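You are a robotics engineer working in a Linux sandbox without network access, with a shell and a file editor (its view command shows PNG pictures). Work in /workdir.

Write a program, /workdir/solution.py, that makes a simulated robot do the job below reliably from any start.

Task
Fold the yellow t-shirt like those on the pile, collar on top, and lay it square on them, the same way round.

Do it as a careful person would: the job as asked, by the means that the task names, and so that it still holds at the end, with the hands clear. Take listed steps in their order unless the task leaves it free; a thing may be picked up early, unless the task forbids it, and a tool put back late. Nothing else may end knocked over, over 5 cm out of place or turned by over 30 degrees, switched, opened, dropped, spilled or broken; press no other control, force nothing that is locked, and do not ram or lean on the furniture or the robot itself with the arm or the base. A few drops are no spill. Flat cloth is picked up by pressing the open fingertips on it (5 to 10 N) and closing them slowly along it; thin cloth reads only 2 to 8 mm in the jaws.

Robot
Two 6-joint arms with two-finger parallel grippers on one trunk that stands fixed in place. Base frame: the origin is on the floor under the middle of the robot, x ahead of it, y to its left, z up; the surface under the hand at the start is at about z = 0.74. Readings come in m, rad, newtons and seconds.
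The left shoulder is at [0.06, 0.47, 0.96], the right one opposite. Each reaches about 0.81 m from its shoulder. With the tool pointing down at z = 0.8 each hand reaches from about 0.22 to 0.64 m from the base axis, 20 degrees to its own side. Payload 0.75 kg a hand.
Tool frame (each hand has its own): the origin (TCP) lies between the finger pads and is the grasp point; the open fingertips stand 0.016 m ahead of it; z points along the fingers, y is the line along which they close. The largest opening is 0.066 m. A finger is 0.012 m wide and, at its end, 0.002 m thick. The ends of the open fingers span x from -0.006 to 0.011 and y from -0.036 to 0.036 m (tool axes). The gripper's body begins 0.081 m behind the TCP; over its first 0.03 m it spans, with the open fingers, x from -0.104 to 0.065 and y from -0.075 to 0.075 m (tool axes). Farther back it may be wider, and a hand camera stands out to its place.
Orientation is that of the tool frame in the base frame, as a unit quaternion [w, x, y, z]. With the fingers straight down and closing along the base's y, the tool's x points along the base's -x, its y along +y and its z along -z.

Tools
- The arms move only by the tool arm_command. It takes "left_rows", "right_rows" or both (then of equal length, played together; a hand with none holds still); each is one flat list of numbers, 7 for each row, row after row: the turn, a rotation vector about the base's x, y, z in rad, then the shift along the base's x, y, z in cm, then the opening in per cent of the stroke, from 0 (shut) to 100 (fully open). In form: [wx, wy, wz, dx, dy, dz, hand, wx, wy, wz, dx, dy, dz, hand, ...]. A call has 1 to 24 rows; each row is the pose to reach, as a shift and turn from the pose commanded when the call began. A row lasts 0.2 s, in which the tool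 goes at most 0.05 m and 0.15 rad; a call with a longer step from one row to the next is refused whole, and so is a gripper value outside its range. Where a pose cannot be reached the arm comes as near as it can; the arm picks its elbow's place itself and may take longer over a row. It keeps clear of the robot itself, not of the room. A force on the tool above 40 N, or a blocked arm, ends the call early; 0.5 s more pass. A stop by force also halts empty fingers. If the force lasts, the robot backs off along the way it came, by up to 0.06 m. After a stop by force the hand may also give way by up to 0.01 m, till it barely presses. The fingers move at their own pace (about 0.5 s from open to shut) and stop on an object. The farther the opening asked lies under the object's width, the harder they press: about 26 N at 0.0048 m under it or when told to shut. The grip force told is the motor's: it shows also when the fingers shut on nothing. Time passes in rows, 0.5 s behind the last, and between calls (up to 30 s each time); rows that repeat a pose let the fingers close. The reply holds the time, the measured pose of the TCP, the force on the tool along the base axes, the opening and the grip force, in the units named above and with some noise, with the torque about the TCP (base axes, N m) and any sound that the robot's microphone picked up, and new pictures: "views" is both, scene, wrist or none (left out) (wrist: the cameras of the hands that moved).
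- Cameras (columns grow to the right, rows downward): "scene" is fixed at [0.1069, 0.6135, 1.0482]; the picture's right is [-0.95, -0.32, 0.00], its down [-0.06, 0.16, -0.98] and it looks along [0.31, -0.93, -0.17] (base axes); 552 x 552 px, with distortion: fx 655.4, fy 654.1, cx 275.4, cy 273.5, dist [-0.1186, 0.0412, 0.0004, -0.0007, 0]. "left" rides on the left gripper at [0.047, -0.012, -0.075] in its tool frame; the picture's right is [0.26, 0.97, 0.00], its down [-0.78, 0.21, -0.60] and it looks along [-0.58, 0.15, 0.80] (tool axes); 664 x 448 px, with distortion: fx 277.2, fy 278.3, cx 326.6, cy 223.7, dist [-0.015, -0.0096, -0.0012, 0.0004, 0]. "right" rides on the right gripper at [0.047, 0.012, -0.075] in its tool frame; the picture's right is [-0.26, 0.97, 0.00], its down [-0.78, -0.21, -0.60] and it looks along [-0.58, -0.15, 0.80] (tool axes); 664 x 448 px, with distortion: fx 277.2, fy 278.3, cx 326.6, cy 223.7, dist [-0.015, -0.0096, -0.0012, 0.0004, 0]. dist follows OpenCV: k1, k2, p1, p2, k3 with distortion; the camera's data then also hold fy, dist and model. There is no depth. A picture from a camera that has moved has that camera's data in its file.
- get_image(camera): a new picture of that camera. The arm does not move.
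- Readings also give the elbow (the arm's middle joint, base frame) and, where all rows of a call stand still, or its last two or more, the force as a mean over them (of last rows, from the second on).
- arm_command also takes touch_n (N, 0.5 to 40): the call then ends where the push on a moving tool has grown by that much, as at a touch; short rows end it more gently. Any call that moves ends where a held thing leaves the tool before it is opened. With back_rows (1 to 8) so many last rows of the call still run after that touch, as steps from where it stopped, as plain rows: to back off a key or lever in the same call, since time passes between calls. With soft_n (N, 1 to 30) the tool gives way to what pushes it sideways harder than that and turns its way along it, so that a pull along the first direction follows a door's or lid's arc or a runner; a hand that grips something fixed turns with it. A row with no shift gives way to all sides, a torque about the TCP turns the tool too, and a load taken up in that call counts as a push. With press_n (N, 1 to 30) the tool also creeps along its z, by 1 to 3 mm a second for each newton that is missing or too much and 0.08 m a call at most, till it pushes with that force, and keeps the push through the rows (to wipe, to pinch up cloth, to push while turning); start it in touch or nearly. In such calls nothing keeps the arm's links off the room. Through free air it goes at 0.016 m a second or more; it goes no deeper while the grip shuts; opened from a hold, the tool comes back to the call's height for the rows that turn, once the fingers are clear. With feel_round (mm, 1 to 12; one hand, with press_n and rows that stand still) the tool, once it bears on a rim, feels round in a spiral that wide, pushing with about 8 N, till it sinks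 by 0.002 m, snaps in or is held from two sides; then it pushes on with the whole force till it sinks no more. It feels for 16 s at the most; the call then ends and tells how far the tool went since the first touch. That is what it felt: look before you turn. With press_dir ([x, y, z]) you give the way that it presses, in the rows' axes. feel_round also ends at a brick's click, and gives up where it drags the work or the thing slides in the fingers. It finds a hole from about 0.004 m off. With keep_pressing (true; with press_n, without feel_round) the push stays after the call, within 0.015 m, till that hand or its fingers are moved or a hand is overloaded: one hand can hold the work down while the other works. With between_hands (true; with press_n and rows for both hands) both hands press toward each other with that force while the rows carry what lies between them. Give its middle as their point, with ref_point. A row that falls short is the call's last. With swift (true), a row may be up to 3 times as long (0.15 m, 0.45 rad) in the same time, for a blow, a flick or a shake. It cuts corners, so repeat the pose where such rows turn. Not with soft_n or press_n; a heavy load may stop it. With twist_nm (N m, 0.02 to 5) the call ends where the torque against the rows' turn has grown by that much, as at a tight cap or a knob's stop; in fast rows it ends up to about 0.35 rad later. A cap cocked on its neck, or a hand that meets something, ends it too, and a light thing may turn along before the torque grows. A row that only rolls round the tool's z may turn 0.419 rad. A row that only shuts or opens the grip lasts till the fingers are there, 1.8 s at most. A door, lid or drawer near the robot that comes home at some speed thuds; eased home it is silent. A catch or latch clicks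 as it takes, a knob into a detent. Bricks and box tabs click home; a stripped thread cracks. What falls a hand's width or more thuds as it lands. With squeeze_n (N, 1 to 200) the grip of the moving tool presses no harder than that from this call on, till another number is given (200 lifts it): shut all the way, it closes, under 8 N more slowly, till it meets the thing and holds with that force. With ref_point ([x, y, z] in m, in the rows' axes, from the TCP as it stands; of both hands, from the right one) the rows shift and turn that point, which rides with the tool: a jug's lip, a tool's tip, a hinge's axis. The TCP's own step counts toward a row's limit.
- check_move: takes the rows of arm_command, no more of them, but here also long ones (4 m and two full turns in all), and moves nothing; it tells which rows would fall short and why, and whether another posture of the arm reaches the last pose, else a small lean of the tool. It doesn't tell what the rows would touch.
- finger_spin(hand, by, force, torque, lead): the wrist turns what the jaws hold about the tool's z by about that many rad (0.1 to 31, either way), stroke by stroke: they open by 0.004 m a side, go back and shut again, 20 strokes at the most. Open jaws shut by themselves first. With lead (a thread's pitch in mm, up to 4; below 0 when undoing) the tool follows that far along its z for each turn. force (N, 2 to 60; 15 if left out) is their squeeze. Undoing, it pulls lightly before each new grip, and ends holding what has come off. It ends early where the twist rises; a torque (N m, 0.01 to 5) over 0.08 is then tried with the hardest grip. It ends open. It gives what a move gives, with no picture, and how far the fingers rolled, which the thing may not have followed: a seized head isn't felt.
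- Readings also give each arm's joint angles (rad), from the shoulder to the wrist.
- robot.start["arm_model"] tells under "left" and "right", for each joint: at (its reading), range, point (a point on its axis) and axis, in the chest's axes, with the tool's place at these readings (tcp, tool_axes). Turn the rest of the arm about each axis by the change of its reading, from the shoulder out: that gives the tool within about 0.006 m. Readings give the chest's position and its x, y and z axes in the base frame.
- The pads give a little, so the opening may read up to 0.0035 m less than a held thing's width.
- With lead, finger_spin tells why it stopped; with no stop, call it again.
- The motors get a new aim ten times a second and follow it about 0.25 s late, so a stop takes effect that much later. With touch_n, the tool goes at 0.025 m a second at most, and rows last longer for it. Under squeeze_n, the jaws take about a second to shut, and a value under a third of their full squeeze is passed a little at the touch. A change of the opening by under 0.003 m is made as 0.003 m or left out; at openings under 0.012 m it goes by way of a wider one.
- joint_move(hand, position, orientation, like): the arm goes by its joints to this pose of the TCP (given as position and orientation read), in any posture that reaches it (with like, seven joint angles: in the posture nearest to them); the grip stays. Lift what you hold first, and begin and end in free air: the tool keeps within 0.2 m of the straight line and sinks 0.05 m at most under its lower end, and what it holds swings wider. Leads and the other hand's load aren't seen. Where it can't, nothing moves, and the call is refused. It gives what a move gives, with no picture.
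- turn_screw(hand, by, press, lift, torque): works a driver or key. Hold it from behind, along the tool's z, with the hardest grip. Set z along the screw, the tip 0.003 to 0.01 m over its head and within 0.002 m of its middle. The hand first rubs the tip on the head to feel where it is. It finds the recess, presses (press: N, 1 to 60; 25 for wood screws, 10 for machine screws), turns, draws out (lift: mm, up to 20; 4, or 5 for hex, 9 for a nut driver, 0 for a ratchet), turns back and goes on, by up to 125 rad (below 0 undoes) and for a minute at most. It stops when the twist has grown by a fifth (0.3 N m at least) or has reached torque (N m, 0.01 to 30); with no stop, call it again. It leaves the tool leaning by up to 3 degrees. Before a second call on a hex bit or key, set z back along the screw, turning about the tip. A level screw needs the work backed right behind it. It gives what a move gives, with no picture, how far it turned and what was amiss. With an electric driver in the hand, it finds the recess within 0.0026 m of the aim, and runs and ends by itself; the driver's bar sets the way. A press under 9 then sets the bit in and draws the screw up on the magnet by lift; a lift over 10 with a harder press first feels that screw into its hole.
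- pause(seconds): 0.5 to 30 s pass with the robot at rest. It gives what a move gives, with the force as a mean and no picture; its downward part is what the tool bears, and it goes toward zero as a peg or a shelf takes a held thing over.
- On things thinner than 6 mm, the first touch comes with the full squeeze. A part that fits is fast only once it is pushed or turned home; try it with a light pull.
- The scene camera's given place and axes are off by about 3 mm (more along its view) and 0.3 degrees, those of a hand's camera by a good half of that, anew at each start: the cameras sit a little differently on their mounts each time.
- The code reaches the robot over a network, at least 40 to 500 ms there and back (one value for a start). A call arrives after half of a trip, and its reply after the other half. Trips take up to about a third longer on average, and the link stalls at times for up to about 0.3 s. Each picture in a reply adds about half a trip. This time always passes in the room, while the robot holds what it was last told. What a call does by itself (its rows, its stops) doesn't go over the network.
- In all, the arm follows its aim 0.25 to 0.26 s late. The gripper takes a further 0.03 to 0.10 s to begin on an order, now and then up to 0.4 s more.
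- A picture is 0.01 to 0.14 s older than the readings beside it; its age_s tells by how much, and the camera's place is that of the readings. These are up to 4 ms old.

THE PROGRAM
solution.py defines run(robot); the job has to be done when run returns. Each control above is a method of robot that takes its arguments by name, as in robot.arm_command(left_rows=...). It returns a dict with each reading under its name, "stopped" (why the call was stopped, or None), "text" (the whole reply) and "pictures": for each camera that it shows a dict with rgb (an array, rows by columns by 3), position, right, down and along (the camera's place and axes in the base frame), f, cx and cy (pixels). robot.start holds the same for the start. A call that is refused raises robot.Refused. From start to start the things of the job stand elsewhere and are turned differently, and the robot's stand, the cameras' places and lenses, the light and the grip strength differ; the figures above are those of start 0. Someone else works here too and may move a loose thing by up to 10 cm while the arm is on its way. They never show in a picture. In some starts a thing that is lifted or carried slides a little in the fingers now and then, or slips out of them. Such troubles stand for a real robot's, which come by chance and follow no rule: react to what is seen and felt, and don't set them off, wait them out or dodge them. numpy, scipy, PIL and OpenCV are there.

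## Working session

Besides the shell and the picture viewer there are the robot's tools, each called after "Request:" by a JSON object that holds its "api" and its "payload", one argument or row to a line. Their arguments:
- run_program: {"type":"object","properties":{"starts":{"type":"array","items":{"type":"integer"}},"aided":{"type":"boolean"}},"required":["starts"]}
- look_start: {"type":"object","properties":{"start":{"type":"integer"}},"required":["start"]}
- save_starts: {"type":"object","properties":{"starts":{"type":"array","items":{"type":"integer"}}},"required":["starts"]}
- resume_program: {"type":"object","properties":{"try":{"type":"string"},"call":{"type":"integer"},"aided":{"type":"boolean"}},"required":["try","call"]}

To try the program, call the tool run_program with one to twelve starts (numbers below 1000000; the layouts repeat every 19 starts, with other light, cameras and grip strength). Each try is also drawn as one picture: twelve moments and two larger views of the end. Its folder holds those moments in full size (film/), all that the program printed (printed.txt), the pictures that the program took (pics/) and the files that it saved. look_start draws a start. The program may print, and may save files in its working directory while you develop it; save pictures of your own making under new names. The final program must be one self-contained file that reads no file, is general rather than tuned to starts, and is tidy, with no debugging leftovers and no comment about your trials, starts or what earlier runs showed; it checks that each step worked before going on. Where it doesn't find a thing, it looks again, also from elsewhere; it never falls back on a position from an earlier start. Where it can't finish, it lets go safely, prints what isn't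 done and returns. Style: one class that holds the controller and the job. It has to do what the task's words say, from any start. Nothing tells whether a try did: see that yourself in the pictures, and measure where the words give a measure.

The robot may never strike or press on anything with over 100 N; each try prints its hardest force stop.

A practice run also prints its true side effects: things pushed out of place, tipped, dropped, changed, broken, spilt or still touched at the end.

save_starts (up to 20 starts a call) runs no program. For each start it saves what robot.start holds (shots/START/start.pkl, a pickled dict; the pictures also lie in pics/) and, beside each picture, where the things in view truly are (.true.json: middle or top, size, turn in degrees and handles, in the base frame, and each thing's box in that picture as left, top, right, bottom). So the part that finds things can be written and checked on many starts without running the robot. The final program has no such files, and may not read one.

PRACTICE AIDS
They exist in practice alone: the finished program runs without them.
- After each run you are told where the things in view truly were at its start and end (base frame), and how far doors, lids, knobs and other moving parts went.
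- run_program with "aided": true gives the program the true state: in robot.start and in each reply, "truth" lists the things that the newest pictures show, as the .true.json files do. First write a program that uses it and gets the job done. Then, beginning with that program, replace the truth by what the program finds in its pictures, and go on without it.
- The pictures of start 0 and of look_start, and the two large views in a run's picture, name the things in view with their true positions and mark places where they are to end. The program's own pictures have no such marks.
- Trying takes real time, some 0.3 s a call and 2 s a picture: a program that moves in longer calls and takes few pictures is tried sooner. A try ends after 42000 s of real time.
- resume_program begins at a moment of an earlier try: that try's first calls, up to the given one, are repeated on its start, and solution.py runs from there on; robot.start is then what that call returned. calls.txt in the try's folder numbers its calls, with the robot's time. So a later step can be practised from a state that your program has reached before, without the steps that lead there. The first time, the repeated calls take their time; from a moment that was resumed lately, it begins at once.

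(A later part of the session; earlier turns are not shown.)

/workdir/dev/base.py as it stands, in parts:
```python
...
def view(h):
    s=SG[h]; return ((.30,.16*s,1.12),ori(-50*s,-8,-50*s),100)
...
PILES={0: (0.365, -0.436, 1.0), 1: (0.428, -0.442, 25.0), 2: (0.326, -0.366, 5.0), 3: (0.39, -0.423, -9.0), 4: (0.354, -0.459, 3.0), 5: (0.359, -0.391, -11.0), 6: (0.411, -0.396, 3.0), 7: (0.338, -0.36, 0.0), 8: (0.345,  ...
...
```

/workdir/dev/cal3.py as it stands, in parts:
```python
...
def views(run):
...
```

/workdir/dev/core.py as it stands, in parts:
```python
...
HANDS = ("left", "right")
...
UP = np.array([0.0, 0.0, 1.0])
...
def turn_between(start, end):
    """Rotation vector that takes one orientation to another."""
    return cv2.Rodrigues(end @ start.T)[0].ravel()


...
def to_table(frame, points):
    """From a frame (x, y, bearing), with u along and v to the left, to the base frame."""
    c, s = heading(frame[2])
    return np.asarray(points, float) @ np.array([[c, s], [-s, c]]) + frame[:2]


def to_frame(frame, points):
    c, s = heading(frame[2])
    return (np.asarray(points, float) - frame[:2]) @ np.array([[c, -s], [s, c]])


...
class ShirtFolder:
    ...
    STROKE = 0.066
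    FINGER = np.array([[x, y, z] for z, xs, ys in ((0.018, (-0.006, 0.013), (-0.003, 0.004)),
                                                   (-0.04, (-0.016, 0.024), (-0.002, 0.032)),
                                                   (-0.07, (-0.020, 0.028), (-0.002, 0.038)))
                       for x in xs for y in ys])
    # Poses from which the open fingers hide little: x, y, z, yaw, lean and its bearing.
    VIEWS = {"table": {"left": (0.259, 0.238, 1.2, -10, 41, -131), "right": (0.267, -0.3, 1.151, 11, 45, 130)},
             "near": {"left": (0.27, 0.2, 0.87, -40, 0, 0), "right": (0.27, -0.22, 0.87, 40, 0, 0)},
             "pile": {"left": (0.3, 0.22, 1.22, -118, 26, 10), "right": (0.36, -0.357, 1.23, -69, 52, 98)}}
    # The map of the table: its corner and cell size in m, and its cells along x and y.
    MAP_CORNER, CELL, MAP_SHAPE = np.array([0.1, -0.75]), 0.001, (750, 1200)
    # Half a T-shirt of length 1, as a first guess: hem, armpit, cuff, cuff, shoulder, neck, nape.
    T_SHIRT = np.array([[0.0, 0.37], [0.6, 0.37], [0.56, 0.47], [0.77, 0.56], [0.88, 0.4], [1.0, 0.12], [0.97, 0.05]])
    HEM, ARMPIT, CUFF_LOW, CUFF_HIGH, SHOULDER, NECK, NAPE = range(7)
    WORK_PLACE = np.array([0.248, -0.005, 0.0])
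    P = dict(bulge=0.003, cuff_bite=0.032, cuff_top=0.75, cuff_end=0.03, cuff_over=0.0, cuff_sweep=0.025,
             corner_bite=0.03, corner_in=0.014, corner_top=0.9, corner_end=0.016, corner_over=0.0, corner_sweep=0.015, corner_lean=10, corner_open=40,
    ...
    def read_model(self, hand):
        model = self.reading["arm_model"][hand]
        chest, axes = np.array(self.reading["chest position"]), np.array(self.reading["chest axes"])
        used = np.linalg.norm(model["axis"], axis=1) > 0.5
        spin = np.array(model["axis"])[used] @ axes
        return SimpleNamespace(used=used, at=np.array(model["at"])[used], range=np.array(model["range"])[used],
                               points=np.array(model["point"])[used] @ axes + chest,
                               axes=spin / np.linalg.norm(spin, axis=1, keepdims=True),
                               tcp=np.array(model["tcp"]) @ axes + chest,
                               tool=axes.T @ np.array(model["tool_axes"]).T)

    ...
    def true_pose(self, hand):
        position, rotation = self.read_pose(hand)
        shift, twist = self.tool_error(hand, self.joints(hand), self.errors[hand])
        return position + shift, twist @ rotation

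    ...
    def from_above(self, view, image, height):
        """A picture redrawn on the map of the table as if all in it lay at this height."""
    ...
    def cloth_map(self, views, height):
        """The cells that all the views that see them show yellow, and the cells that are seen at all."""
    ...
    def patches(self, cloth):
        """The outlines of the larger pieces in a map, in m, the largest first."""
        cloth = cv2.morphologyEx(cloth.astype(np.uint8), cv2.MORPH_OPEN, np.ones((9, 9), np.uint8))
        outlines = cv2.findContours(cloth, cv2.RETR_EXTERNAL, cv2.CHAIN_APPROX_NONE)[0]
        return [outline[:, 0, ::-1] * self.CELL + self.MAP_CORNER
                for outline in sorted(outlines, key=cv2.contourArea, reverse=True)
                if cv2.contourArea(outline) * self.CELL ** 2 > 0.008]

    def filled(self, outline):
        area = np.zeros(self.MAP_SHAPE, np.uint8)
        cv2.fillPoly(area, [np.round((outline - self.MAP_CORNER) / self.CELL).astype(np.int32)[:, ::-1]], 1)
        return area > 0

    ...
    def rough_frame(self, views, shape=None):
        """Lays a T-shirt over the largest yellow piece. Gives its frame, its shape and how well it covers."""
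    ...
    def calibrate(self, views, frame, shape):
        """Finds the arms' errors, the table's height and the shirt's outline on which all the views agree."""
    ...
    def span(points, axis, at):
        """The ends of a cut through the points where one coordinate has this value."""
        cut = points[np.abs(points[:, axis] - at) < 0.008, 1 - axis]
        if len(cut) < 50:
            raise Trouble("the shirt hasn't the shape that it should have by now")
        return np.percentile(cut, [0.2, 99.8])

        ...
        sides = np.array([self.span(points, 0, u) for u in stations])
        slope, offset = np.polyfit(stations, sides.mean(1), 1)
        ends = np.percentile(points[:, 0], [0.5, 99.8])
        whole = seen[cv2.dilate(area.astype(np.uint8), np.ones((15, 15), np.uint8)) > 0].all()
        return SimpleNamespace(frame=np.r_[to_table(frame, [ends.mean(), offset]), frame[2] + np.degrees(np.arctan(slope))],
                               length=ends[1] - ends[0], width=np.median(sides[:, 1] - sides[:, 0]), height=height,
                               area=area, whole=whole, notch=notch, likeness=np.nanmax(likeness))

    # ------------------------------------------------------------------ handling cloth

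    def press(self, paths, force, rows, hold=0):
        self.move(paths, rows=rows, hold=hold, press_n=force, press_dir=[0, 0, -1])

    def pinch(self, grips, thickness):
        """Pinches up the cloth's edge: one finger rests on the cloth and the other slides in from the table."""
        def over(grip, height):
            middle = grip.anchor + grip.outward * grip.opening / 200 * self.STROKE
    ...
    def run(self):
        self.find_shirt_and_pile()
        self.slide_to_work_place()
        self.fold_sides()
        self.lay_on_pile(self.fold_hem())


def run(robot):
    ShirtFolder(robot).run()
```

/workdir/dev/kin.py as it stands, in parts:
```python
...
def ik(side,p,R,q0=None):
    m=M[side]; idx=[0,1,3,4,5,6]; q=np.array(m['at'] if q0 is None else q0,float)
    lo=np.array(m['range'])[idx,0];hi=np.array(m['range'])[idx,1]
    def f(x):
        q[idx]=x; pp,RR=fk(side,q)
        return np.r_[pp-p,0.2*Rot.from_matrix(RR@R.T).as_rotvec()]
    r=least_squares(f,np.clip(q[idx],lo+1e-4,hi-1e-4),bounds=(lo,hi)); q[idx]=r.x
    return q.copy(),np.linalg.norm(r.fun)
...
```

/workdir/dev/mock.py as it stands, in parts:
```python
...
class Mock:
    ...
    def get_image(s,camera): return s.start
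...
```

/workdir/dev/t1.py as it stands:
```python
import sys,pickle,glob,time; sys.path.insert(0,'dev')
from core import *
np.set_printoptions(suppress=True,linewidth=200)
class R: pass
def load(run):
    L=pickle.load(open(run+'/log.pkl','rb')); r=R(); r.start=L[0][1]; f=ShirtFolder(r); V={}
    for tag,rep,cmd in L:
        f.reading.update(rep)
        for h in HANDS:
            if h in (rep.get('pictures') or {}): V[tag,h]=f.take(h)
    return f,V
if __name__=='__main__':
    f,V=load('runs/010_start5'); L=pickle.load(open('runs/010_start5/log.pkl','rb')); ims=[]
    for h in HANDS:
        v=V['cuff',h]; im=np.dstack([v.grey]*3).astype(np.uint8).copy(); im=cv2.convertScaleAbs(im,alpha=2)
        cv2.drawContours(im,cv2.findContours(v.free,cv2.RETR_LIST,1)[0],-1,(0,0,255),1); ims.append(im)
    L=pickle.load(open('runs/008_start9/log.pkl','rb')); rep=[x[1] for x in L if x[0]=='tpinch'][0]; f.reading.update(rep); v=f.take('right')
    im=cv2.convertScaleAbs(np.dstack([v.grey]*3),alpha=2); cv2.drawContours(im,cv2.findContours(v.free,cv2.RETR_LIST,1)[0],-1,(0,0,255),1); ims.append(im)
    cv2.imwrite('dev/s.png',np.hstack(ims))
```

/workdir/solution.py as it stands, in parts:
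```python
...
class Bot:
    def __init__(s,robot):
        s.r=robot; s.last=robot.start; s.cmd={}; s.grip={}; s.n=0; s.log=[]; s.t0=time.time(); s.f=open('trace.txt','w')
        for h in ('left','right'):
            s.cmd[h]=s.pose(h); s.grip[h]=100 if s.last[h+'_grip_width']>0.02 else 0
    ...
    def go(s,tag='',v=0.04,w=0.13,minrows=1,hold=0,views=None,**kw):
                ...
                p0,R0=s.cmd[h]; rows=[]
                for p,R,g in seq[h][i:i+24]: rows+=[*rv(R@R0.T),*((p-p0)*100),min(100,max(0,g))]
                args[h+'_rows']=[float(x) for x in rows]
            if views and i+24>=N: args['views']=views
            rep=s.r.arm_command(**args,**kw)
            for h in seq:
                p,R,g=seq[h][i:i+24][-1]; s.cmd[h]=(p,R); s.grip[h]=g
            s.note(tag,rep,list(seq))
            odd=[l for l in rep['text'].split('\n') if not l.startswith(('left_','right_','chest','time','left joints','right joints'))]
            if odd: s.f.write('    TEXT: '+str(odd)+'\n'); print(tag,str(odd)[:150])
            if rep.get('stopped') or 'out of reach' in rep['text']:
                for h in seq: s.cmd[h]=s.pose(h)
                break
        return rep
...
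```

```bash
cd /workdir && sed -n 262,480p dev/core.py
```

```text
        for side in (1, -1):
            finger = (self.FINGER + [0, self.reading[hand + "_grip_width"] / 2, 0]) * [1, side, 1]
            seen = (finger @ view.tool.T + view.tcp - view.position) @ view.axes.T
            pixels = seen[:, :2] / np.maximum(seen[:, 2:], 0.003) * lens.diagonal()[:2] + lens[:2, 2]
            cv2.fillConvexPoly(view.free, cv2.convexHull(pixels.astype(np.int32)), 0)
        return view

    def look(self, name, offset=(0, 0)):
        self.move({hand: [self.view_pose(name, hand, offset)] for hand in HANDS}, hold=2, views="wrist")
        return [self.take(hand) for hand in HANDS]

    def camera(self, view, errors=None):
        """Where the camera truly stood, and its axes as rows."""
        errors = self.errors[view.hand] if errors is None else errors
        shift, twist = self.tool_error(view.hand, view.joints, errors)
        return view.tcp + shift + twist @ (view.position - view.tcp + view.tool @ errors[9:]), view.axes @ twist.T

    def from_above(self, view, image, height):
        """A picture redrawn on the map of the table as if all in it lay at this height."""
        position, axes = self.camera(view)
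        corner = np.r_[self.MAP_CORNER, self.table + height] - position
        warp = view.lens @ axes @ np.array([[0, self.CELL, corner[0]], [self.CELL, 0, corner[1]], [0, 0, corner[2]]])
        flat = cv2.warpPerspective(image.astype(np.float32), warp, self.MAP_SHAPE[::-1],
                                   flags=cv2.INTER_LINEAR | cv2.WARP_INVERSE_MAP)
        rows, columns = np.ogrid[:self.MAP_SHAPE[0], :self.MAP_SHAPE[1]]
        return flat * (warp[2, 0] * columns + warp[2, 1] * rows + warp[2, 2] > 0.02)

    def cloth_map(self, views, height):
        """The cells that all the views that see them show yellow, and the cells that are seen at all."""
        cloth, seen = np.ones(self.MAP_SHAPE, bool), np.zeros(self.MAP_SHAPE, bool)
        for view in views:
            free = self.from_above(view, view.free, height) > 0.99
            cloth &= (self.from_above(view, view.yellow, height) > 0.5) | ~free
            seen |= free
        return cloth & seen, seen

    def patches(self, cloth):
        """The outlines of the larger pieces in a map, in m, the largest first."""
        cloth = cv2.morphologyEx(cloth.astype(np.uint8), cv2.MORPH_OPEN, np.ones((9, 9), np.uint8))
        outlines = cv2.findContours(cloth, cv2.RETR_EXTERNAL, cv2.CHAIN_APPROX_NONE)[0]
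        return [outline[:, 0, ::-1] * self.CELL + self.MAP_CORNER
                for outline in sorted(outlines, key=cv2.contourArea, reverse=True)
                if cv2.contourArea(outline) * self.CELL ** 2 > 0.008]

    def filled(self, outline):
        area = np.zeros(self.MAP_SHAPE, np.uint8)
        cv2.fillPoly(area, [np.round((outline - self.MAP_CORNER) / self.CELL).astype(np.int32)[:, ::-1]], 1)
        return area > 0

    def edge_rays(self, view):
        """Rays, in the camera's axes, to points on the rim of the yellow and to points just outside them."""
        outlines = cv2.findContours((view.yellow > 0.5).astype(np.uint8), cv2.RETR_EXTERNAL, cv2.CHAIN_APPROX_NONE)[0]
        pixels = np.vstack([np.zeros((0, 2), int)] + [o[::6, 0] for o in outlines if cv2.contourArea(o) > 600])
        pixels = pixels[view.free[pixels[:, 1], pixels[:, 0]] > 0]
        at = (pixels[:, 1], pixels[:, 0])
        inward = np.c_[np.gradient(view.yellow, axis=1)[at], np.gradient(view.yellow, axis=0)[at]]
        steepness = np.linalg.norm(inward, axis=1, keepdims=True) + 1e-6
        pixels = pixels + inward / steepness * np.clip((0.5 - view.yellow[at][:, None]) / steepness, -1, 1)
        return [np.c_[some, np.ones(len(some))] @ np.linalg.inv(view.lens).T
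                for some in (pixels, pixels - inward / steepness)]

    @staticmethod
    def outline(shape):
        return np.vstack([shape, shape[::-1] * [1, -1]])

    def off_outline(self, camera, rays, table, frame, shape):
        """How far, in pixels, each ray meets the table from the shirt's outline, and where in its frame."""
        position, axes = camera
        rays = rays @ axes
        slope = np.maximum(-rays[:, 2], 0.05)
        depth = (position[2] - table) / slope
        points = to_frame(frame, position[:2] + depth[:, None] * rays[:, :2])
        corners = self.outline(shape)
        edges = np.roll(corners, -1, 0) - corners
        offsets = points[:, None] - corners
        offsets -= np.clip((offsets * edges).sum(2) / (edges ** 2).sum(1), 0, 1)[..., None] * edges
        nearest = (offsets ** 2).sum(2).argmin(1)
        offsets, edges = offsets[np.arange(len(points)), nearest], edges[nearest]
        outside = np.sign(edges[:, 0] * offsets[:, 1] - edges[:, 1] * offsets[:, 0])
        return outside * np.linalg.norm(offsets, axis=1) / depth * 277 * slope / np.linalg.norm(rays, axis=1), points

    @staticmethod
    def robust_fit(misses, usable, prior, size, scales):
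        """Gauss-Newton on unknowns of about unit size; misses well beyond the shrinking scale have no pull."""
        values = np.zeros(size)
        for scale in scales:
            now = misses(values)
            weights = np.r_[usable(values) / (1 + (now / scale) ** 2) / max(scale / 2, 1.5), np.ones(len(prior(values)))]
            now = np.r_[now, prior(values)]
            slopes = np.array([np.r_[misses(values + step), prior(values + step)] - now
                               for step in 1e-4 * np.eye(size)]).T / 1e-4
            values = values - np.linalg.lstsq(slopes * weights[:, None], now * weights, rcond=None)[0]
        return values

    def rough_frame(self, views, shape=None):
        """Lays a T-shirt over the largest yellow piece. Gives its frame, its shape and how well it covers."""
        pieces = self.patches(self.cloth_map(views, 0.002)[0])
        if not pieces:
            return None, shape, 0.0
        cloth = self.filled(pieces[0])
        middle = np.argwhere(cloth).mean(0) * self.CELL + self.MAP_CORNER
        if shape is None:
            unit = cv2.contourArea(self.outline(self.T_SHIRT).astype(np.float32))
            shape = self.T_SHIRT * np.sqrt(cloth.sum() / unit) * self.CELL
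        moments = cv2.moments(self.outline(shape).astype(np.float32))
        frames = [np.r_[middle - heading(angle) * moments["m10"] / moments["m00"], angle] for angle in range(-180, 180, 6)]
        covers = [(area & cloth).sum() / (area | cloth).sum()
                  for area in (self.filled(to_table(frame, self.outline(shape))) for frame in frames)]
        return frames[int(np.argmax(covers))], shape, max(covers)

    def calibrate(self, views, frame, shape):
        """Finds the arms' errors, the table's height and the shirt's outline on which all the views agree."""
        rays = [self.edge_rays(view) for view in views]
        arm = [0.04, 0.02, 0.02, 0.08, 0.04, 0.05] + [0.006] * 3 + [0.002] * 3
        spread = np.r_[arm, arm, 0.004, 0.1, 0.1, 20, 0.3, 0, np.full(13, 0.01), np.full(3 * len(views), 0.004)]
        guess = np.r_[np.zeros(24), self.table, frame, 1, np.zeros(14 + 3 * len(views))]
        working = [(hand, self.inverse(hand, np.array([x, y * SIDE[hand], 0.85]), down(0), self.arms[hand].at))
                   for hand in HANDS for x, y in ((0.3, 0.05), (0.5, 0.2), (0.3, 0.35))]

        def unpack(values):
            values = guess + values * spread
            return (dict(zip(HANDS, values[:24].reshape(2, 12))), values[24], values[25:28],
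                    shape * values[28] + values[29:43].reshape(-1, 2), values[43:].reshape(-1, 3))

        def misses(values, outside=0):
            errors, *layout, play = unpack(values)
            cameras = [self.camera(view, errors[view.hand]) for view in views]
            return np.concatenate([self.off_outline((position, axes @ turn(slack)), some[outside], *layout)[0]
                                   for (position, axes), slack, some in zip(cameras, play, rays)])

        def usable(values):
            return misses(values, 1) - misses(values) > 0.4

        def prior(values):
            """The errors turn the tools by degrees, but shift them by millimetres only."""
            errors = unpack(values)[0]
            return np.r_[values, np.ravel([self.tool_error(hand, q, errors[hand])[0] for hand, q in working]) / 0.005]

        values = self.robust_fit(misses, usable, prior, len(guess), (30, 25, 20, 15, 10, 8, 6, 4, 3, 2, 2))
        self.errors, self.table, self.frame, self.shape, _ = unpack(values)
        off = np.abs(misses(values))[usable(values)]
        return np.sum(off < 2) / max(np.sum(off < 15), 1)

    def fit_frame(self, views, frame, side=0):
        """Fits the flat outline, or only one side of it, to the views. Gives the frame and the share that fits."""
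        sights = [(self.camera(view), self.edge_rays(view)) for view in views]
        spread = np.array([0.03, 0.03, 5])

        def found(values, outside=0):
            each = [self.off_outline(camera, rays[outside], self.table, frame + values * spread, self.shape)
                    for camera, rays in sights]
            return [np.concatenate(part) for part in zip(*each)]

        def usable(values):
            off, points = found(values)
            return (found(values, 1)[0] - off > 0.4) & (points[:, 1] * side >= -0.03)

        values = self.robust_fit(lambda v: found(v)[0], usable, lambda v: v, 3, (15, 10, 8, 6, 4, 3, 2, 2))
        off = np.abs(found(values)[0])[usable(values)]
        return frame + values * spread, np.sum(off < 2.5) / max(np.sum(off < 15), 30)

    def survey(self, height=0.004):
        """Looks at the shirt from above and keeps the map of where it lies."""
        for offset in ((0, 0), (-0.04, -0.04), (-0.04, 0.04)):
            views = self.look("table", offset)
            pieces = [self.filled(outline) for outline in self.patches(self.cloth_map(views, height)[0])]
            shares = [(piece & self.cloth).sum() for piece in pieces]
            if any(shares):
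                self.cloth = pieces[int(np.argmax(shares))]
                return views
        raise Trouble("the shirt isn't to be seen on the table")

    def cloth_points(self):
        return to_frame(self.frame, np.argwhere(self.cloth) * self.CELL + self.MAP_CORNER)

    @staticmethod
    def span(points, axis, at):
        """The ends of a cut through the points where one coordinate has this value."""
        cut = points[np.abs(points[:, axis] - at) < 0.008, 1 - axis]
        if len(cut) < 50:
            raise Trouble("the shirt hasn't the shape that it should have by now")
        return np.percentile(cut, [0.2, 99.8])

    def fit_band(self):
        """Sets the frame to the near end and middle line of the folded shirt. Gives its length and widths."""
        for _ in range(2):
            points = self.cloth_points()
            near, far = np.percentile(points[:, 0], [0.2, 99.8])
            stations = np.linspace(near + 0.03, far - 0.05, 7)
            sides = np.array([self.span(points, 0, u) for u in stations])
            slope, offset = np.polyfit(stations, sides.mean(1), 1)
            start = np.median([self.span(points, 1, offset + slope * near + v)[0] for v in (-0.05, -0.025, 0, 0.025, 0.05)])
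            self.frame = np.r_[to_table(self.frame, [start, offset + slope * start]),
                               self.frame[2] + np.degrees(np.arctan(slope))]
        return far - start, sides[:, 1] - sides[:, 0]

    def still_there(self, view, height):
        """Whether the cloth round the fingers lies as the last survey saw it."""
        cloth, seen = self.cloth_map([view], height)
        near = np.zeros(self.MAP_SHAPE, np.uint8)
        cv2.circle(near, np.round((view.tcp[:2] - self.MAP_CORNER) / self.CELL).astype(int)[::-1].tolist(), 70, 1, -1)
        inside, outside = (cv2.distanceTransform(area.astype(np.uint8), cv2.DIST_L2, 3) * self.CELL > 0.015
                           for area in (self.cloth, ~self.cloth))
        wrong = ((cloth & outside) | (~cloth & inside)) & seen & (near > 0)
        return wrong.sum() * self.CELL ** 2 < 0.0006

    def find_pile(self, views):
        """The pile's frame (its middle, and the bearing of the collars), size and height, or None."""
        slanted, overhead = views
        cloth, seen = self.cloth_map([overhead], 0.03)
        shirt = cv2.dilate(self.cloth.astype(np.uint8), np.ones((21, 21), np.uint8)) > 0
        pieces = [piece for piece in map(self.filled, self.patches(cloth & ~shirt)) if 0.02 < piece.sum() * self.CELL ** 2 < 0.1]
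        if not pieces:
            return None
        top = cv2.erode(pieces[0].astype(np.uint8), np.ones((41, 41), np.uint8)) > 0
        heights = np.arange(0.01, 0.12, 0.004)
        likeness = [np.corrcoef([self.from_above(view, view.yellow, height)[top] for view in views])[0, 1] for height in heights]
        height = heights[int(np.nanargmax(likeness))]
        cloth, seen = self.cloth_map([overhead], height - 0.008)
```

```bash
cd /workdir && cat > dev/t4.py <<'EOF'
from t1 import *
def job(run):
    f,V=load(run); k=int(run.split('start')[1])
    fr,sh,cov=f.rough_frame([V['shirt',h] for h in HANDS]); ok=f.calibrate([V[t,h] for t in('start','shirt','low') for h in HANDS]+[V['piler','right'],V['packetl','left']],fr,sh)
    pickle.dump((f.errors,f.table,f.frame,f.shape),open(f'/tmp/cal_{k}.pkl','wb'))
    L=pickle.load(open(run+'/log.pkl','rb'))
    out=[]
    for t,h in (('packetl','left'),('piler','right')):
        v=V[t,h]; rgb=[x[1]['pictures'][h]['rgb'] for x in L if x[0]==t][-1]
        im=np.dstack([f.from_above(v,rgb[...,c],0.042) for c in (2,1,0)]).astype(np.uint8)[80:480,130:530]
        out.append(cv2.resize(im[::-1,::-1],(240,240),interpolation=cv2.INTER_AREA))
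    return np.vstack(out)
from multiprocessing import Pool
cv2.setNumThreads(1); cv2.imwrite('dev/s.png',np.hstack(Pool(2).map(job,sorted(glob.glob('runs/010_*')))))
EOF
OMP_NUM_THREADS=1 python3 dev/t4.py; ls runs/010_start5/pics | head -50; python3 -c "
import pickle
L=pickle.load(open('runs/010_start5/log.pkl','rb')); print([x[0] for x in L])"
```

```text
000_left.json
000_left.png
000_right.json
000_right.png
000_scene.json
000_scene.png
001_left.json
001_left.png
001_right.json
001_right.png
002_left.json
002_left.png
002_right.json
002_right.png
004_left.json
004_left.png
004_right.json
004_right.png
005_left.json
005_left.png
005_right.json
005_right.png
007_left.json
007_left.png
007_right.json
007_right.png
008_left.json
008_left.png
008_right.json
008_right.png
010_left.json
010_left.png
010_right.json
010_right.png
011_left.json
011_left.png
011_right.json
011_right.png
013_left.json
013_left.png
013_right.json
013_right.png
015_left.json
015_left.png
015_right.json
015_right.png
017_left.json
017_left.png
017_right.json
017_right.png
['start', 'shirt', 'mid', 'low', 'cuff', 'slide', 'park', 'stripl', 'heml', 'farl', 'packetl', 'park2', 'stripr', 'hemr', 'farr', 'foldr', 'piler', 'pilelowr']
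```

View /workdir/dev/s.png

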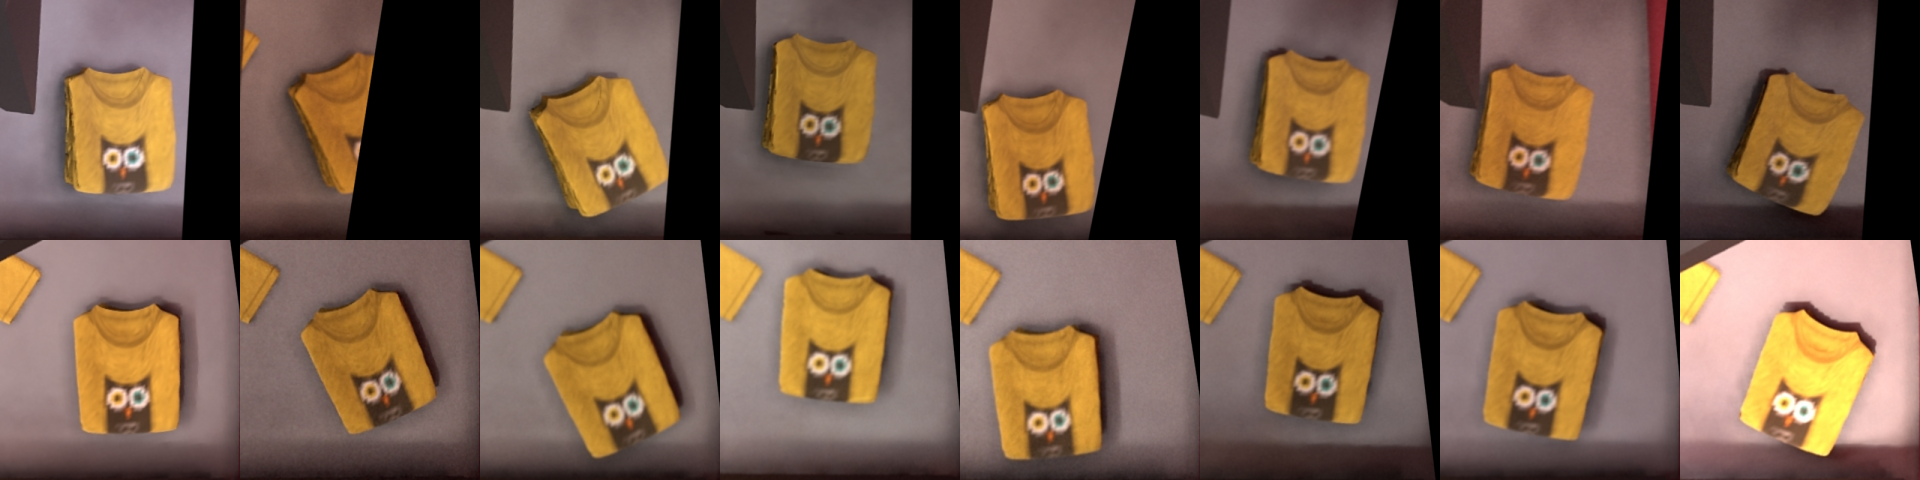

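```bash
cd /workdir && python3 - <<'EOF'
s=open('dev/core.py').read()
a=s.index('    def find_pile(self, views):'); b=s.index('    # ------------------------------------------------------------------ handling cloth')
new='''    def pile_area(self, view, height):
        """Where the view shows a second piece of cloth, with any print on it, and whether it shows all of it."""
        cloth, seen = self.cloth_map([view], height)
        shirt = cv2.dilate(self.cloth.astype(np.uint8), np.ones((21, 21), np.uint8)) > 0
        for outline in self.patches(cloth & ~shirt):
            area = self.filled(cv2.convexHull(outline.astype(np.float32))[:, 0])
            if 0.02 < area.sum() * self.CELL ** 2 < 0.1:
                return area, seen[cv2.dilate(area.astype(np.uint8), np.ones((9, 9), np.uint8)) > 0].all()
        return None, False

    def pile_height(self, views, area):
        """The height at which the views show the same pattern on the pile's top, and how alike they show it."""
        top = cv2.erode(area.astype(np.uint8), np.ones((31, 31), np.uint8)) > 0
        heights, likeness = np.arange(0.008, 0.12, 0.003), []
        for height in heights:
            common = top & np.all([self.from_above(view, view.free, height) > 0.99 for view in views], axis=0)
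            greys = [cv2.GaussianBlur(self.from_above(view, view.grey, height), (0, 0), 2)[common] for view in views]
            likeness.append(np.corrcoef(greys)[0, 1] if common.sum() > top.sum() / 3 else 0)
        return heights[np.argmax(likeness)], max(likeness)

    def measure_pile(self, area, height):
        """The pile's frame (its middle, and the bearing of its collars) and size."""
        cells = np.argwhere(area) * self.CELL + self.MAP_CORNER
        middle, size, angle = cv2.minAreaRect(cells.astype(np.float32) * 1000)
        frame = np.r_[np.array(middle) / 1000, angle + (90 if size[1] > size[0] else 0)]
        along = to_frame(frame, cells)[:, 0]
        if np.sum(along > along.max() - 0.012) > np.sum(along < along.min() + 0.012):
            frame[2] += 180
        frame[2] = (frame[2] + 180) % 360 - 180
        points = to_frame(frame, cells)
        stations = np.linspace(-0.3, 0.25, 6) * max(size) / 1000
        sides = np.array([self.span(points, 0, u) for u in stations])
        slope, offset = np.polyfit(stations, sides.mean(1), 1)
        ends = self.span(points, 1, offset)
        return SimpleNamespace(frame=np.r_[to_table(frame, [ends.mean(), offset]), frame[2] + np.degrees(np.arctan(slope))],
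                               length=ends[1] - ends[0], width=np.median(sides[:, 1] - sides[:, 0]), height=height, area=area)

    def find_pile(self, views):
        area, whole = self.pile_area(views[1], 0.03)
        if area is None:
            return None
        height, likeness = self.pile_height(views, area)
        area, whole = self.pile_area(views[1], height - 0.008)
        pile = self.measure_pile(area, height)
        pile.whole, pile.likeness = whole, likeness
        return pile

'''
open('dev/core.py','w').write(s[:a]+new+s[b:])
EOF
cat > dev/t3.py <<'EOF'
from t1 import *
exec(open('dev/base.py').read().split('PILES=')[1].split('\n')[0].join(['PILES=','']))
def job(run):
    f,V=load(run); k=int(run.split('start')[1])
    f.errors,f.table,f.frame,f.shape=pickle.load(open(f'/tmp/cal_{k}.pkl','rb'))
    f.cloth=f.filled(to_table(f.frame,f.outline(f.shape))); t=time.process_time(); p=f.find_pile([V['packetl','left'],V['piler','right']])
    return f"{k} {((p.frame-PILES[k])*[1e3,1e3,1]).round(1)} L {p.length:.3f} W {p.width:.3f} H {p.height:.3f} {p.whole} {p.likeness:.2f} t {time.process_time()-t:.1f} table {f.table:.4f}"
from multiprocessing import Pool
cv2.setNumThreads(1); print('\n'.join(Pool(2).map(job,sorted(glob.glob('runs/010_*')))))
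EOF
OMP_NUM_THREADS=1 python3 dev/t3.py
```

```text
0 [ 0.5 -1.2  0.6] L 0.219 W 0.180 H 0.035 True 0.97 t 1.1 table 0.7414
10 [3.3 0.5 1.3] L 0.220 W 0.179 H 0.038 True 0.90 t 1.1 table 0.7406
13 [ 1.1 -3.7  0.7] L 0.225 W 0.184 H 0.029 True 0.94 t 1.1 table 0.7415
17 [ 4.8 -4.3  0.1] L 0.223 W 0.184 H 0.026 True 0.96 t 1.1 table 0.7396
2 [-2.3 -0.4  0.4] L 0.223 W 0.182 H 0.032 True 0.97 t 1.1 table 0.7437
3 [-1.2 -2.1  0.3] L 0.222 W 0.181 H 0.032 True 0.96 t 1.1 table 0.7419
5 [ 3.3 -0.5 -0.3] L 0.220 W 0.181 H 0.032 True 0.96 t 1.2 table 0.7411
8 [-1.   0.1  0.9] L 0.224 W 0.179 H 0.035 True 0.96 t 1.1 table 0.7428
```

```bash
cd /workdir && cat > dev/wrap.py <<'EOF'


# ---------------------------------------------------------------- development wrapper
import pickle, traceback, time
KEYS={0: (0.107, 0.614), 1: (0.326, 0.615), 2: (-0.348, 0.745), 3: (-0.11, -0.5), 4: (0.443, 0.549), 5: (0.638, 0.561), 6: (0.454, 0.603), 7: (0.632, 0.513), 8: (-0.036, 0.477), 9: (0.522, 0.59), 10: (-0.146, 0.452), 11: (-0.134, -0.488), 12: (0.57, 0.553), 13: (0.16, 0.6), 14: (0.444, 0.567), 15: (0.404, 0.638), 16: (0.534, 0.583), 17: (-0.15, -0.505), 18: (-0.066, 0.49)}
class Dev(ShirtFolder):
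    def __init__(s, robot):
        super().__init__(robot); s.log=[('start',robot.start,{})]; s.tr=open('trace.txt','w'); s.nt=open('notes.txt','w'); s.count={}; s.t0=time.time()
        p=robot.start['pictures']['scene']['position'][:2]
        s.key=min(KEYS,key=lambda k:np.linalg.norm(np.array(KEYS[k])-p))
        s.P={**s.P,**OVER.get('all',{}),**OVER.get(s.key,{})}
    def state(s):
        return dict(errors=dict(s.errors),table=s.table,frame=s.frame,shape=s.shape,aim=dict(s.aim),sent=dict(s.sent),pile=None if s.pile is None else {k:v for k,v in vars(s.pile).items() if k!='area'})
    def send(s, batch, options):
        try: super().send(batch, options)
        finally:
            r=s.reading; t=f"t={r['time']} real={time.time()-s.t0:.0f} rows={len(next(iter(batch.values())))} {options} stop={r.get('stopped')}"
            for h in batch:
                p,R=s.true_pose(h); t+=f"\n   {h[0]} tip={(p+s.TIP*R[:,2]-s.table*UP).round(3)} aim-p={((s.aim[h][0]-p)*1000).round(0)} dR={np.degrees(turn_between(R,s.aim[h][1])).round(0)} F={r[h+'_contact_force']} w={r[h+'_grip_width']}"
            odd=[l for l in r.get('text','').split('\n') if not l.startswith(('left_','right_','chest','time','left joints','right joints'))]
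            s.tr.write(t+(f"\n   TEXT {odd}" if odd else '')+'\n'); s.tr.flush()
            rep=dict(r)
            if 'views' not in options: rep['pictures']={}
            rep.pop('arm_model',None); s.log.append(('call',rep,s.state()))
    def note(s, tag, *what, pic=True):
        s.count[tag]=s.count.get(tag,0)+1; tag+=str(s.count[tag]) if s.count[tag]>1 or tag in('pinch','down') else ''
        fmt=lambda w: w if isinstance(w,str) else str(np.round(np.array(w,float),4 if tag.startswith(('pinch','down','carr','lay')) else 3).tolist()).replace(' ','')
        line=f"{tag} t={s.reading['time']:.0f} "+' '.join(map(fmt,what)); s.nt.write(line+'\n'); s.nt.flush(); s.tr.write('== '+line+'\n')
        rep=dict(s.reading); rep.pop('arm_model',None); last=[x[1]['pictures'] for x in s.log if x[1].get('pictures') and x[0]=='call'][-1:]
        rep['pictures']=dict(last[0]) if last else {}
        if pic: rep['pictures'].update(s.robot.get_image(camera='scene')['pictures'])
        s.log.append((tag,rep,s.state()))
def run(robot):
    d=Dev(robot)
    try: d.run()
    except Exception: print(traceback.format_exc()[-500:]); d.nt.write(traceback.format_exc())
    finally: pickle.dump(d.log,open('log.pkl','wb')); d.nt.close(); d.tr.close()
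EOF
cat > dev/build.sh <<'EOF'
#!/bin/bash
# usage: build.sh "python dict of overrides"
cd /workdir; cat dev/core.py dev/wrap.py > solution.py; echo "OVER=${1:-{\}}" >> solution.py; python3 -m py_compile solution.py && echo built
EOF
chmod +x dev/build.sh; dev/build.sh "{}"; cat dev/kin.py dev/lib.py; python3 - <<'EOF'
import pickle
L=pickle.load(open('/workdir/runs/010_start5/log.pkl','rb')); r=L[1][1]; print(r.keys()); print(r['text']); print({k:v for k,v in r['pictures']['left'].items() if k!='rgb'})
EOF
```

```text
built
import numpy as np, pickle
from scipy.spatial.transform import Rotation as Rot
from scipy.optimize import least_squares
s=pickle.load(open('/workdir/shots/0/start.pkl','rb'))
M=s['arm_model']
def fk(side,q,model=None,pts=False):
    m=(model or M)[side]; R=np.eye(3); t=np.zeros(3); P=[]
    for i in range(7):
        a=np.array(m['axis'][i]); p=np.array(m['point'][i])
        P.append(R@p+t+[0,0,.96])
        if np.linalg.norm(a)<.5: continue
        Ri=Rot.from_rotvec(a/np.linalg.norm(a)*(q[i]-m['at'][i])).as_matrix()
        t=t+R@(p-Ri@p); R=R@Ri
    T=np.array(m['tool_axes']).T
    out=R@np.array(m['tcp'])+t+[0,0,.96],R@T
    return (*out,P) if pts else out
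def ik(side,p,R,q0=None):
    m=M[side]; idx=[0,1,3,4,5,6]; q=np.array(m['at'] if q0 is None else q0,float)
    lo=np.array(m['range'])[idx,0];hi=np.array(m['range'])[idx,1]
    def f(x):
        q[idx]=x; pp,RR=fk(side,q)
        return np.r_[pp-p,0.2*Rot.from_matrix(RR@R.T).as_rotvec()]
    r=least_squares(f,np.clip(q[idx],lo+1e-4,hi-1e-4),bounds=(lo,hi)); q[idx]=r.x
    return q.copy(),np.linalg.norm(r.fun)
DOWN=np.diag([-1.,1,-1])
def ori(yaw=0,lean=0,leandir=0):
    a=np.radians(leandir); ax=np.array([np.sin(a),-np.cos(a),0])
    return Rot.from_rotvec(ax*np.radians(lean)).as_matrix()@Rot.from_euler('z',yaw,degrees=True).as_matrix()@DOWN
if __name__=='__main__':
    for sd in M:
        m=M[sd];P=np.array(m['point'])
        print(sd,np.linalg.norm(P[3]-P[1]),np.linalg.norm(P[5]-P[3]),np.linalg.norm(np.array(m['tcp'])-P[5]))
        print(fk(sd,[0,0,0,np.pi/2,0,0,0]), fk(sd,m['at']))
    sh={'left':np.array([.06,.47]),'right':np.array([.06,-.47])}
    for sd in ['left']:
      for r in [0.5,0.55,0.58,0.6,0.62,0.65,0.68,0.7,0.72,0.75,.78]:
        for lean in range(0,91,5):
            p=np.r_[sh[sd]+r*np.array([np.cos(-.7),np.sin(-.7)]),0.755]
            q,e=ik(sd,p,ori(-40,lean,np.degrees(-.7)))
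            if e<1e-4 and q[3]>0.25: print(r,lean,q.round(2)); break
import cv2, numpy as np, pickle, json
def proj(cam,P):
    P=np.asarray(P,float); d=P-np.asarray(cam['position'])
    X=d@np.asarray(cam['right']);Y=d@np.asarray(cam['down']);Z=d@np.asarray(cam['along'])
    Zs=np.where(Z>1e-3,Z,np.nan)
    x=X/Zs;y=Y/Zs;r2=x*x+y*y
    k1,k2,p1,p2,k3=cam['dist']
    f=1+k1*r2+k2*r2*r2+k3*r2**3
    xd=x*f+2*p1*x*y+p2*(r2+2*x*x); yd=y*f+p1*(r2+2*y*y)+2*p2*x*y
    bad=~(r2<2.6)
    u=np.where(bad,-1e4,cam['f']*xd+cam['cx']);v=np.where(bad,-1e4,cam['fy']*yd+cam['cy'])
    return np.stack([u,v],-1)
def ortho(cam,z=0.742,res=0.002,xr=(0.1,0.85),yr=(-0.7,0.5),rgb=None):
    xs=np.arange(xr[1],xr[0],-res);ys=np.arange(yr[1],yr[0],-res)
    X,Y=np.meshgrid(xs,ys,indexing='ij')
    uv=proj(cam,np.stack([X,Y,np.full_like(X,z)],-1)).astype(np.float32)
    im=cv2.remap(cam['rgb'] if rgb is None else rgb,uv[...,0],uv[...,1],cv2.INTER_LINEAR)
    return im[:,:,::-1].copy()
def topx(p,res=0.002,xr=(0.1,0.85),yr=(-0.7,0.5)):
    return (int(round((yr[1]-p[1])/res)),int(round((xr[1]-p[0])/res)))
def loadpic(path):
    c=json.load(open(path[:-4]+'.json')); c['rgb']=cv2.imread(path)[:,:,::-1].copy(); return c
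dict_keys(['stopped', 'text', 'time', 'left_position', 'left_orientation', 'left_contact_force', 'left_mean force', 'left_torque', 'left_grip_width', 'left_grip_force', 'left_joint angles', 'left_elbow', 'right_position', 'right_orientation', 'right_contact_force', 'right_mean force', 'right_torque', 'right_grip_width', 'right_grip_force', 'right_joint angles', 'right_elbow', "left joints allow a turn about the tool's z of", "right joints allow a turn about the tool's z of", 'chest position', 'chest axes', 'pictures'])
time: 2.3
left_position: [0.2628, 0.2354, 1.1971]
left_orientation: [-0.213, 0.07, 0.932, -0.284]
left_contact_force: [1.5, -1.6, -3.4]
left_mean force: [1.18, -0.93, -2.98]
left_torque: [-0.01, -0.2, 0.19]
left_grip_width: 0.066
left_grip_force: 0.0
left_joint angles: [0.435, -0.093, 0.0, 1.386, 0.761, 1.965, 0.548]
left_elbow: [0.0891, 0.457, 1.264]
right_position: [0.2716, -0.2994, 1.1535]
right_orientation: [-0.216, -0.079, 0.919, 0.32]
right_contact_force: [6.5, 3.2, 3.1]
right_mean force: [6.16, 1.49, 2.59]
right_torque: [-0.06, -0.2, -0.2]
right_grip_width: 0.066
right_grip_force: 0.0
right_joint angles: [0.197, -0.169, 0.0, 1.648, 0.757, 1.977, 0.222]
right_elbow: [0.068, -0.4679, 1.2661]
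left joints allow a turn about the tool's z of: [3.491, -2.443]
right joints allow a turn about the tool's z of: [2.793, -3.142]
chest position: [0.0002, 0.0001, 0.9599]
chest axes: [[1.0, 0.0, 0.0], [0.0, 1.0, 0.0], [0.0, 0.0, 1.0]]
{'position': array([0.2534, 0.2744, 1.2777]), 'right': array([-0.2207,  0.8664, -0.448 ]), 'down': array([0.9603, 0.2734, 0.0558]), 'along': array([ 0.1708, -0.4179, -0.8923]), 'f': 277.2, 'cx': 326.6, 'cy': 223.7, 'fy': 278.3, 'dist': array([-0.015 , -0.0096, -0.0012,  0.0004,  0.    ]), 'model': 'radial', 'age_s': 0.039}
```

```bash
cd /workdir && cat > dev/mock2.py <<'EOF'
"""Kinematic dry run of dev/core.py with a flat synthetic world."""
import sys,pickle,numpy as np,cv2,time
sys.path.insert(0,'/workdir/dev')
from kin import ik,fk,Rot
import core
from core import *
exec(open('/workdir/dev/base.py').read().split('PILES=')[1].split('\n')[0].join(['PILES=','']))
SHAPE=pickle.load(open('/tmp/cal_5.pkl','rb'))[3]
class Mock:
    class Refused(Exception): pass
    def __init__(s,k):
        s.start=pickle.load(open(f'/workdir/shots/{k}/start.pkl','rb')); s.t=0; s.k=k; s.n=0
        s.st={h:[np.array(s.start[h+'_position']),Rot.from_quat(np.roll(s.start[h+'_orientation'],-1)).as_matrix(),np.array(s.start[h+'_joint angles']),.066] for h in HANDS}
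        s.mount={}
        for h in HANDS:
            c=s.start['pictures'][h]; p,R=s.st[h][:2]; s.mount[h]=(R.T@(c['position']-p),np.array([c[a] for a in('right','down','along')])@R)
        s.poly=to_table(np.array([.196,-.0223,0]),ShirtFolder.outline(SHAPE)); s.pile=np.array(PILES[k],float); s.top=.775
        s.start['pictures'].update({h:s.render(h) for h in HANDS}); s.minq=9
    def render(s,h):
        c=dict(s.start['pictures'][h]); p,R=s.st[h][:2]; pos=p+R@s.mount[h][0]; ax=s.mount[h][1]@R.T
        c.update(position=pos,right=ax[0],down=ax[1],along=ax[2],dist=np.zeros(5)); im=np.full((448*2,664*2,3),110,np.uint8)
        K=np.array([[2*c['f'],0,2*c['cx']+.5],[0,2*c['fy'],2*c['cy']+.5],[0,0,1]])
        def draw(poly,z,col):
            q=np.vstack([np.linspace(a,b,40) for a,b in zip(poly,np.roll(poly,-1,0))]); q=(np.c_[q,np.full(len(q),z)]-pos)@ax.T; q=q[q[:,2]>.02]
            if len(q)>2: u=q@K.T; cv2.fillPoly(im,[np.clip(u[:,:2]/u[:,2:]*8,-1e6,1e6).astype(np.int32)],col,shift=3)
        if s.poly is not None: draw(s.poly,.742,(200,150,40))
        o=np.array([[-.112,.09],[.095,.09],[.115,.05],[.108,0],[.115,-.05],[.095,-.09],[-.112,-.09]])
        draw(to_table(s.pile,o),s.top-.008,(200,150,40)); draw(to_table(s.pile,[[-.112,.04],[-.02,.04],[-.02,-.04],[-.112,-.04]]),s.top,(60,45,40))
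        c['rgb']=cv2.resize(im,(664,448),interpolation=cv2.INTER_AREA); return c
    def arm_command(s,views=None,press_n=None,**kw):
        s.n+=1; moved=[]
        for h in HANDS:
            rows=kw.get(h+'_rows')
            if rows is None: continue
            moved.append(h); rows=np.array(rows).reshape(-1,7); assert len(rows)<=24; p0,R0,q,w=s.st[h]; pp,RR=p0,R0; n=len(rows)
            for i,r in enumerate(rows):
                p=p0+r[3:6]/100; R=Rot.from_rotvec(r[:3]).as_matrix()@R0
                assert np.linalg.norm(p-pp)<=.0501 and Rot.from_matrix(R@RR.T).magnitude()<=.1501
                pp,RR=p,R; q1,e=ik(h,p,R,q)
                if e>1e-3 or abs(q1-q).max()>.45: print('  call',s.n,h,'row',i,'err %.3f'%e,'jump %.2f'%abs(q1-q).max(),p.round(3),q1.round(2))
                q=q1
            if press_n: p=p.copy(); p[2]=min(p[2],.758); q,e=ik(h,p,R,q)
            s.st[h]=[p,R,q,max(r[6]*.00066,.002)]
        s.t+=n*.2+.5
        out=dict(s.start); out.update(time=s.t,text='time',stopped=None,pictures={h:s.render(h) for h in moved} if views else {})
        for h in s.st:
            out[h+'_position']=s.st[h][0].tolist(); out[h+'_orientation']=np.roll(Rot.from_matrix(s.st[h][1]).as_quat(),1).tolist(); out[h+'_joint angles']=s.st[h][2].tolist(); out[h+'_grip_width']=s.st[h][3]
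        return out
    def get_image(s,camera):
        out={k:v for k,v in s.start.items() if k=='time'}; out.update(time=s.t,pictures={camera:s.render(camera)}); return out
class D(ShirtFolder):
    stage=0
    def note(s,tag,*w,**k): print(tag,'t=%.0f'%s.robot.t,'call',s.robot.n,*[x if isinstance(x,str) else np.round(np.array(x,float),3).tolist() for x in w])
    def let_go(s,*a,**k):
        s.stage+=1; W=np.array([.248,-.005,0]); r=s.robot; o=s.outline(SHAPE)
        if s.stage==1: r.poly=to_table(W,o)
        if s.stage==2: r.poly=to_table(W,np.c_[o[:,0],np.maximum(o[:,1],-.092)])
        if s.stage==3: r.poly=to_table(W,np.c_[o[:,0],np.clip(o[:,1],-.092,.092)])
        if s.stage==4: r.poly=to_table(W,np.c_[np.maximum(o[:,0],.235)-.05,np.clip(o[:,1],-.092,.092)])
        if s.stage==5: r.poly=None; r.top+=.02
        return super().let_go(*a,**k)
if __name__=='__main__':
    cv2.setNumThreads(1)
    for k in sys.argv[1:]:
        m=Mock(int(k)); t=time.process_time(); D(m).run(); print('start',k,'time %.1f cpu %.0f'%(m.t,time.process_time()-t))
EOF
OMP_NUM_THREADS=1 python3 dev/mock2.py 7 2>&1 | tail -40
```

```text
  call 3 left row 6 err 0.003 jump 0.12 [0.283 0.227 1.212] [ 0.82  0.1   0.    0.92  0.01  2.2  -0.47]
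  call 3 left row 7 err 0.005 jump 0.12 [0.281 0.228 1.211] [ 0.78  0.09  0.    0.95  0.1   2.2  -0.35]
  call 3 left row 8 err 0.005 jump 0.12 [0.278 0.23  1.209] [ 0.74  0.09  0.    0.97  0.18  2.2  -0.24]
  call 3 left row 9 err 0.004 jump 0.11 [0.276 0.231 1.208] [ 0.7   0.08  0.    0.99  0.27  2.2  -0.12]
  call 3 left row 10 err 0.002 jump 0.11 [0.273 0.232 1.207] [ 0.66  0.08  0.    1.01  0.36  2.2  -0.01]
cal t=10 call 3 [0.982, 1.0, 0.741, 0.195, -0.022, -0.039] pile [0.338, -0.36, -0.262, 0.227, 0.182, 0.032]
slid t=22 call 9 [0.247, -0.005, -0.001, 1.0]
pinch t=30 call 14 [0.002, 0.002]
down t=34 call 16 [0.002, 0.002]
side1 t=40 call 18 [0.247, -0.005, -0.006, 1.0] crease [0.091, 0.09, 0.09]
pinch t=48 call 23 [0.002, 0.002]
down t=52 call 25 [0.002, 0.002]
crease t=58 call 27 [0.088, 0.089, 0.089]
side2 t=58 call 27 [0.248, -0.006, 0.025, 0.435] widths [0.179, 0.179, 0.18, 0.179, 0.179, 0.179, 0.179]
pinch t=67 call 32 [0.002, 0.002]
down t=73 call 34 [0.002, 0.002]
packet t=78 call 36 [0.429, -0.007, 0.0, 0.196] widths [0.165, 0.165, 0.165, 0.165, 0.165, 0.165, 0.165]
  call 37 left row 5 err 0.002 jump 0.11 [0.274 0.231 1.207] [ 0.66  0.08  0.    1.01  0.36  2.2  -0.01]
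  call 37 left row 6 err 0.005 jump 0.11 [0.276 0.23  1.209] [ 0.7   0.08  0.    0.99  0.27  2.2  -0.12]
  call 37 left row 7 err 0.006 jump 0.11 [0.278 0.229 1.21 ] [ 0.74  0.09  0.    0.97  0.19  2.2  -0.24]
  call 37 left row 8 err 0.005 jump 0.12 [0.281 0.228 1.211] [ 0.78  0.09  0.    0.94  0.1   2.2  -0.35]
  call 37 left row 9 err 0.004 jump 0.12 [0.283 0.227 1.212] [ 0.82  0.1   0.    0.92  0.01  2.2  -0.47]
pile t=83 call 37 [0.339, -0.36, 0.0, 0.228, 0.181, 0.032]
pinch t=93 call 42 [0.002]
carried t=101 call 44 [0.002]
lay1 t=103 call 45
lay2 t=106 call 47 [0.002]
end t=110 call 49
start 7 time 110.5 cpu 11
```

```bash
cd /workdir && sed -i 's/"pile": {"left": (0.3, 0.22, 1.22, -118, 26, 10)/"pile": {"left": (0.3, 0.22, 1.18, -116, 22, 10)/' dev/core.py && (OMP_NUM_THREADS=1 python3 dev/mock2.py 1 4 5 6 9 2>&1 | grep -v "^pinch\|^down\|^lay\|^side\|^crease\|^slid\|^end\|^carried\|^packet\|^pile" > /tmp/a.txt & OMP_NUM_THREADS=1 python3 dev/mock2.py 2 8 13 17 12 2>&1 | grep -v "^pinch\|^down\|^lay\|^side\|^crease\|^slid\|^end\|^carried\|^packet\|^pile" > /tmp/b.txt; wait); cat /tmp/a.txt /tmp/b.txt
```

```text
cal t=10 call 3 [0.982, 1.0, 0.741, 0.195, -0.022, 0.0] pile [0.429, -0.442, 24.933, 0.229, 0.183, 0.032]
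start 1 time 109.3 cpu 10
cal t=10 call 3 [0.982, 1.0, 0.741, 0.195, -0.022, -0.009] pile [0.355, -0.459, 2.938, 0.228, 0.182, 0.032]
start 4 time 110.1 cpu 10
cal t=10 call 3 [0.982, 1.0, 0.741, 0.196, -0.022, -0.036] pile [0.36, -0.391, -10.972, 0.229, 0.182, 0.032]
start 5 time 110.5 cpu 10
cal t=10 call 3 [0.982, 1.0, 0.741, 0.195, -0.022, -0.012] pile [0.412, -0.396, 2.953, 0.228, 0.182, 0.032]
start 6 time 110.1 cpu 10
cal t=10 call 3 [0.982, 1.0, 0.741, 0.195, -0.022, -0.029] pile [0.421, -0.429, 11.948, 0.228, 0.183, 0.032]
start 9 time 109.5 cpu 10
cal t=10 call 3 [0.981, 1.0, 0.741, 0.195, -0.022, -0.024] pile [0.327, -0.366, 4.989, 0.228, 0.183, 0.032]
start 2 time 110.1 cpu 10
cal t=10 call 3 [0.982, 1.0, 0.741, 0.195, -0.022, -0.035] pile [0.346, -0.434, -23.109, 0.229, 0.183, 0.032]
start 8 time 111.1 cpu 10
cal t=10 call 3 [0.982, 1.0, 0.741, 0.195, -0.022, -0.006] pile [0.341, -0.441, 23.927, 0.229, 0.183, 0.032]
start 13 time 109.5 cpu 10
cal t=10 call 3 [0.981, 1.0, 0.741, 0.195, -0.022, -0.041] pile [0.418, -0.408, -6.093, 0.228, 0.183, 0.032]
start 17 time 110.1 cpu 10
cal t=10 call 3 [0.981, 1.0, 0.741, 0.196, -0.022, 0.001] pile [0.409, -0.432, -3.15, 0.228, 0.183, 0.032]
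start 12 time 110.1 cpu 10
```

```bash
cd /workdir && dev/build.sh "{7:dict(corner_over=-.015),9:dict(corner_over=-.015),12:dict(corner_sweep=.005,cuff_sweep=.012),14:dict(corner_sweep=.005,cuff_sweep=.012),15:dict(corner_top=.75,cuff_top=.9),16:dict(corner_top=.75,cuff_top=.9)}"
```

```text
built
```

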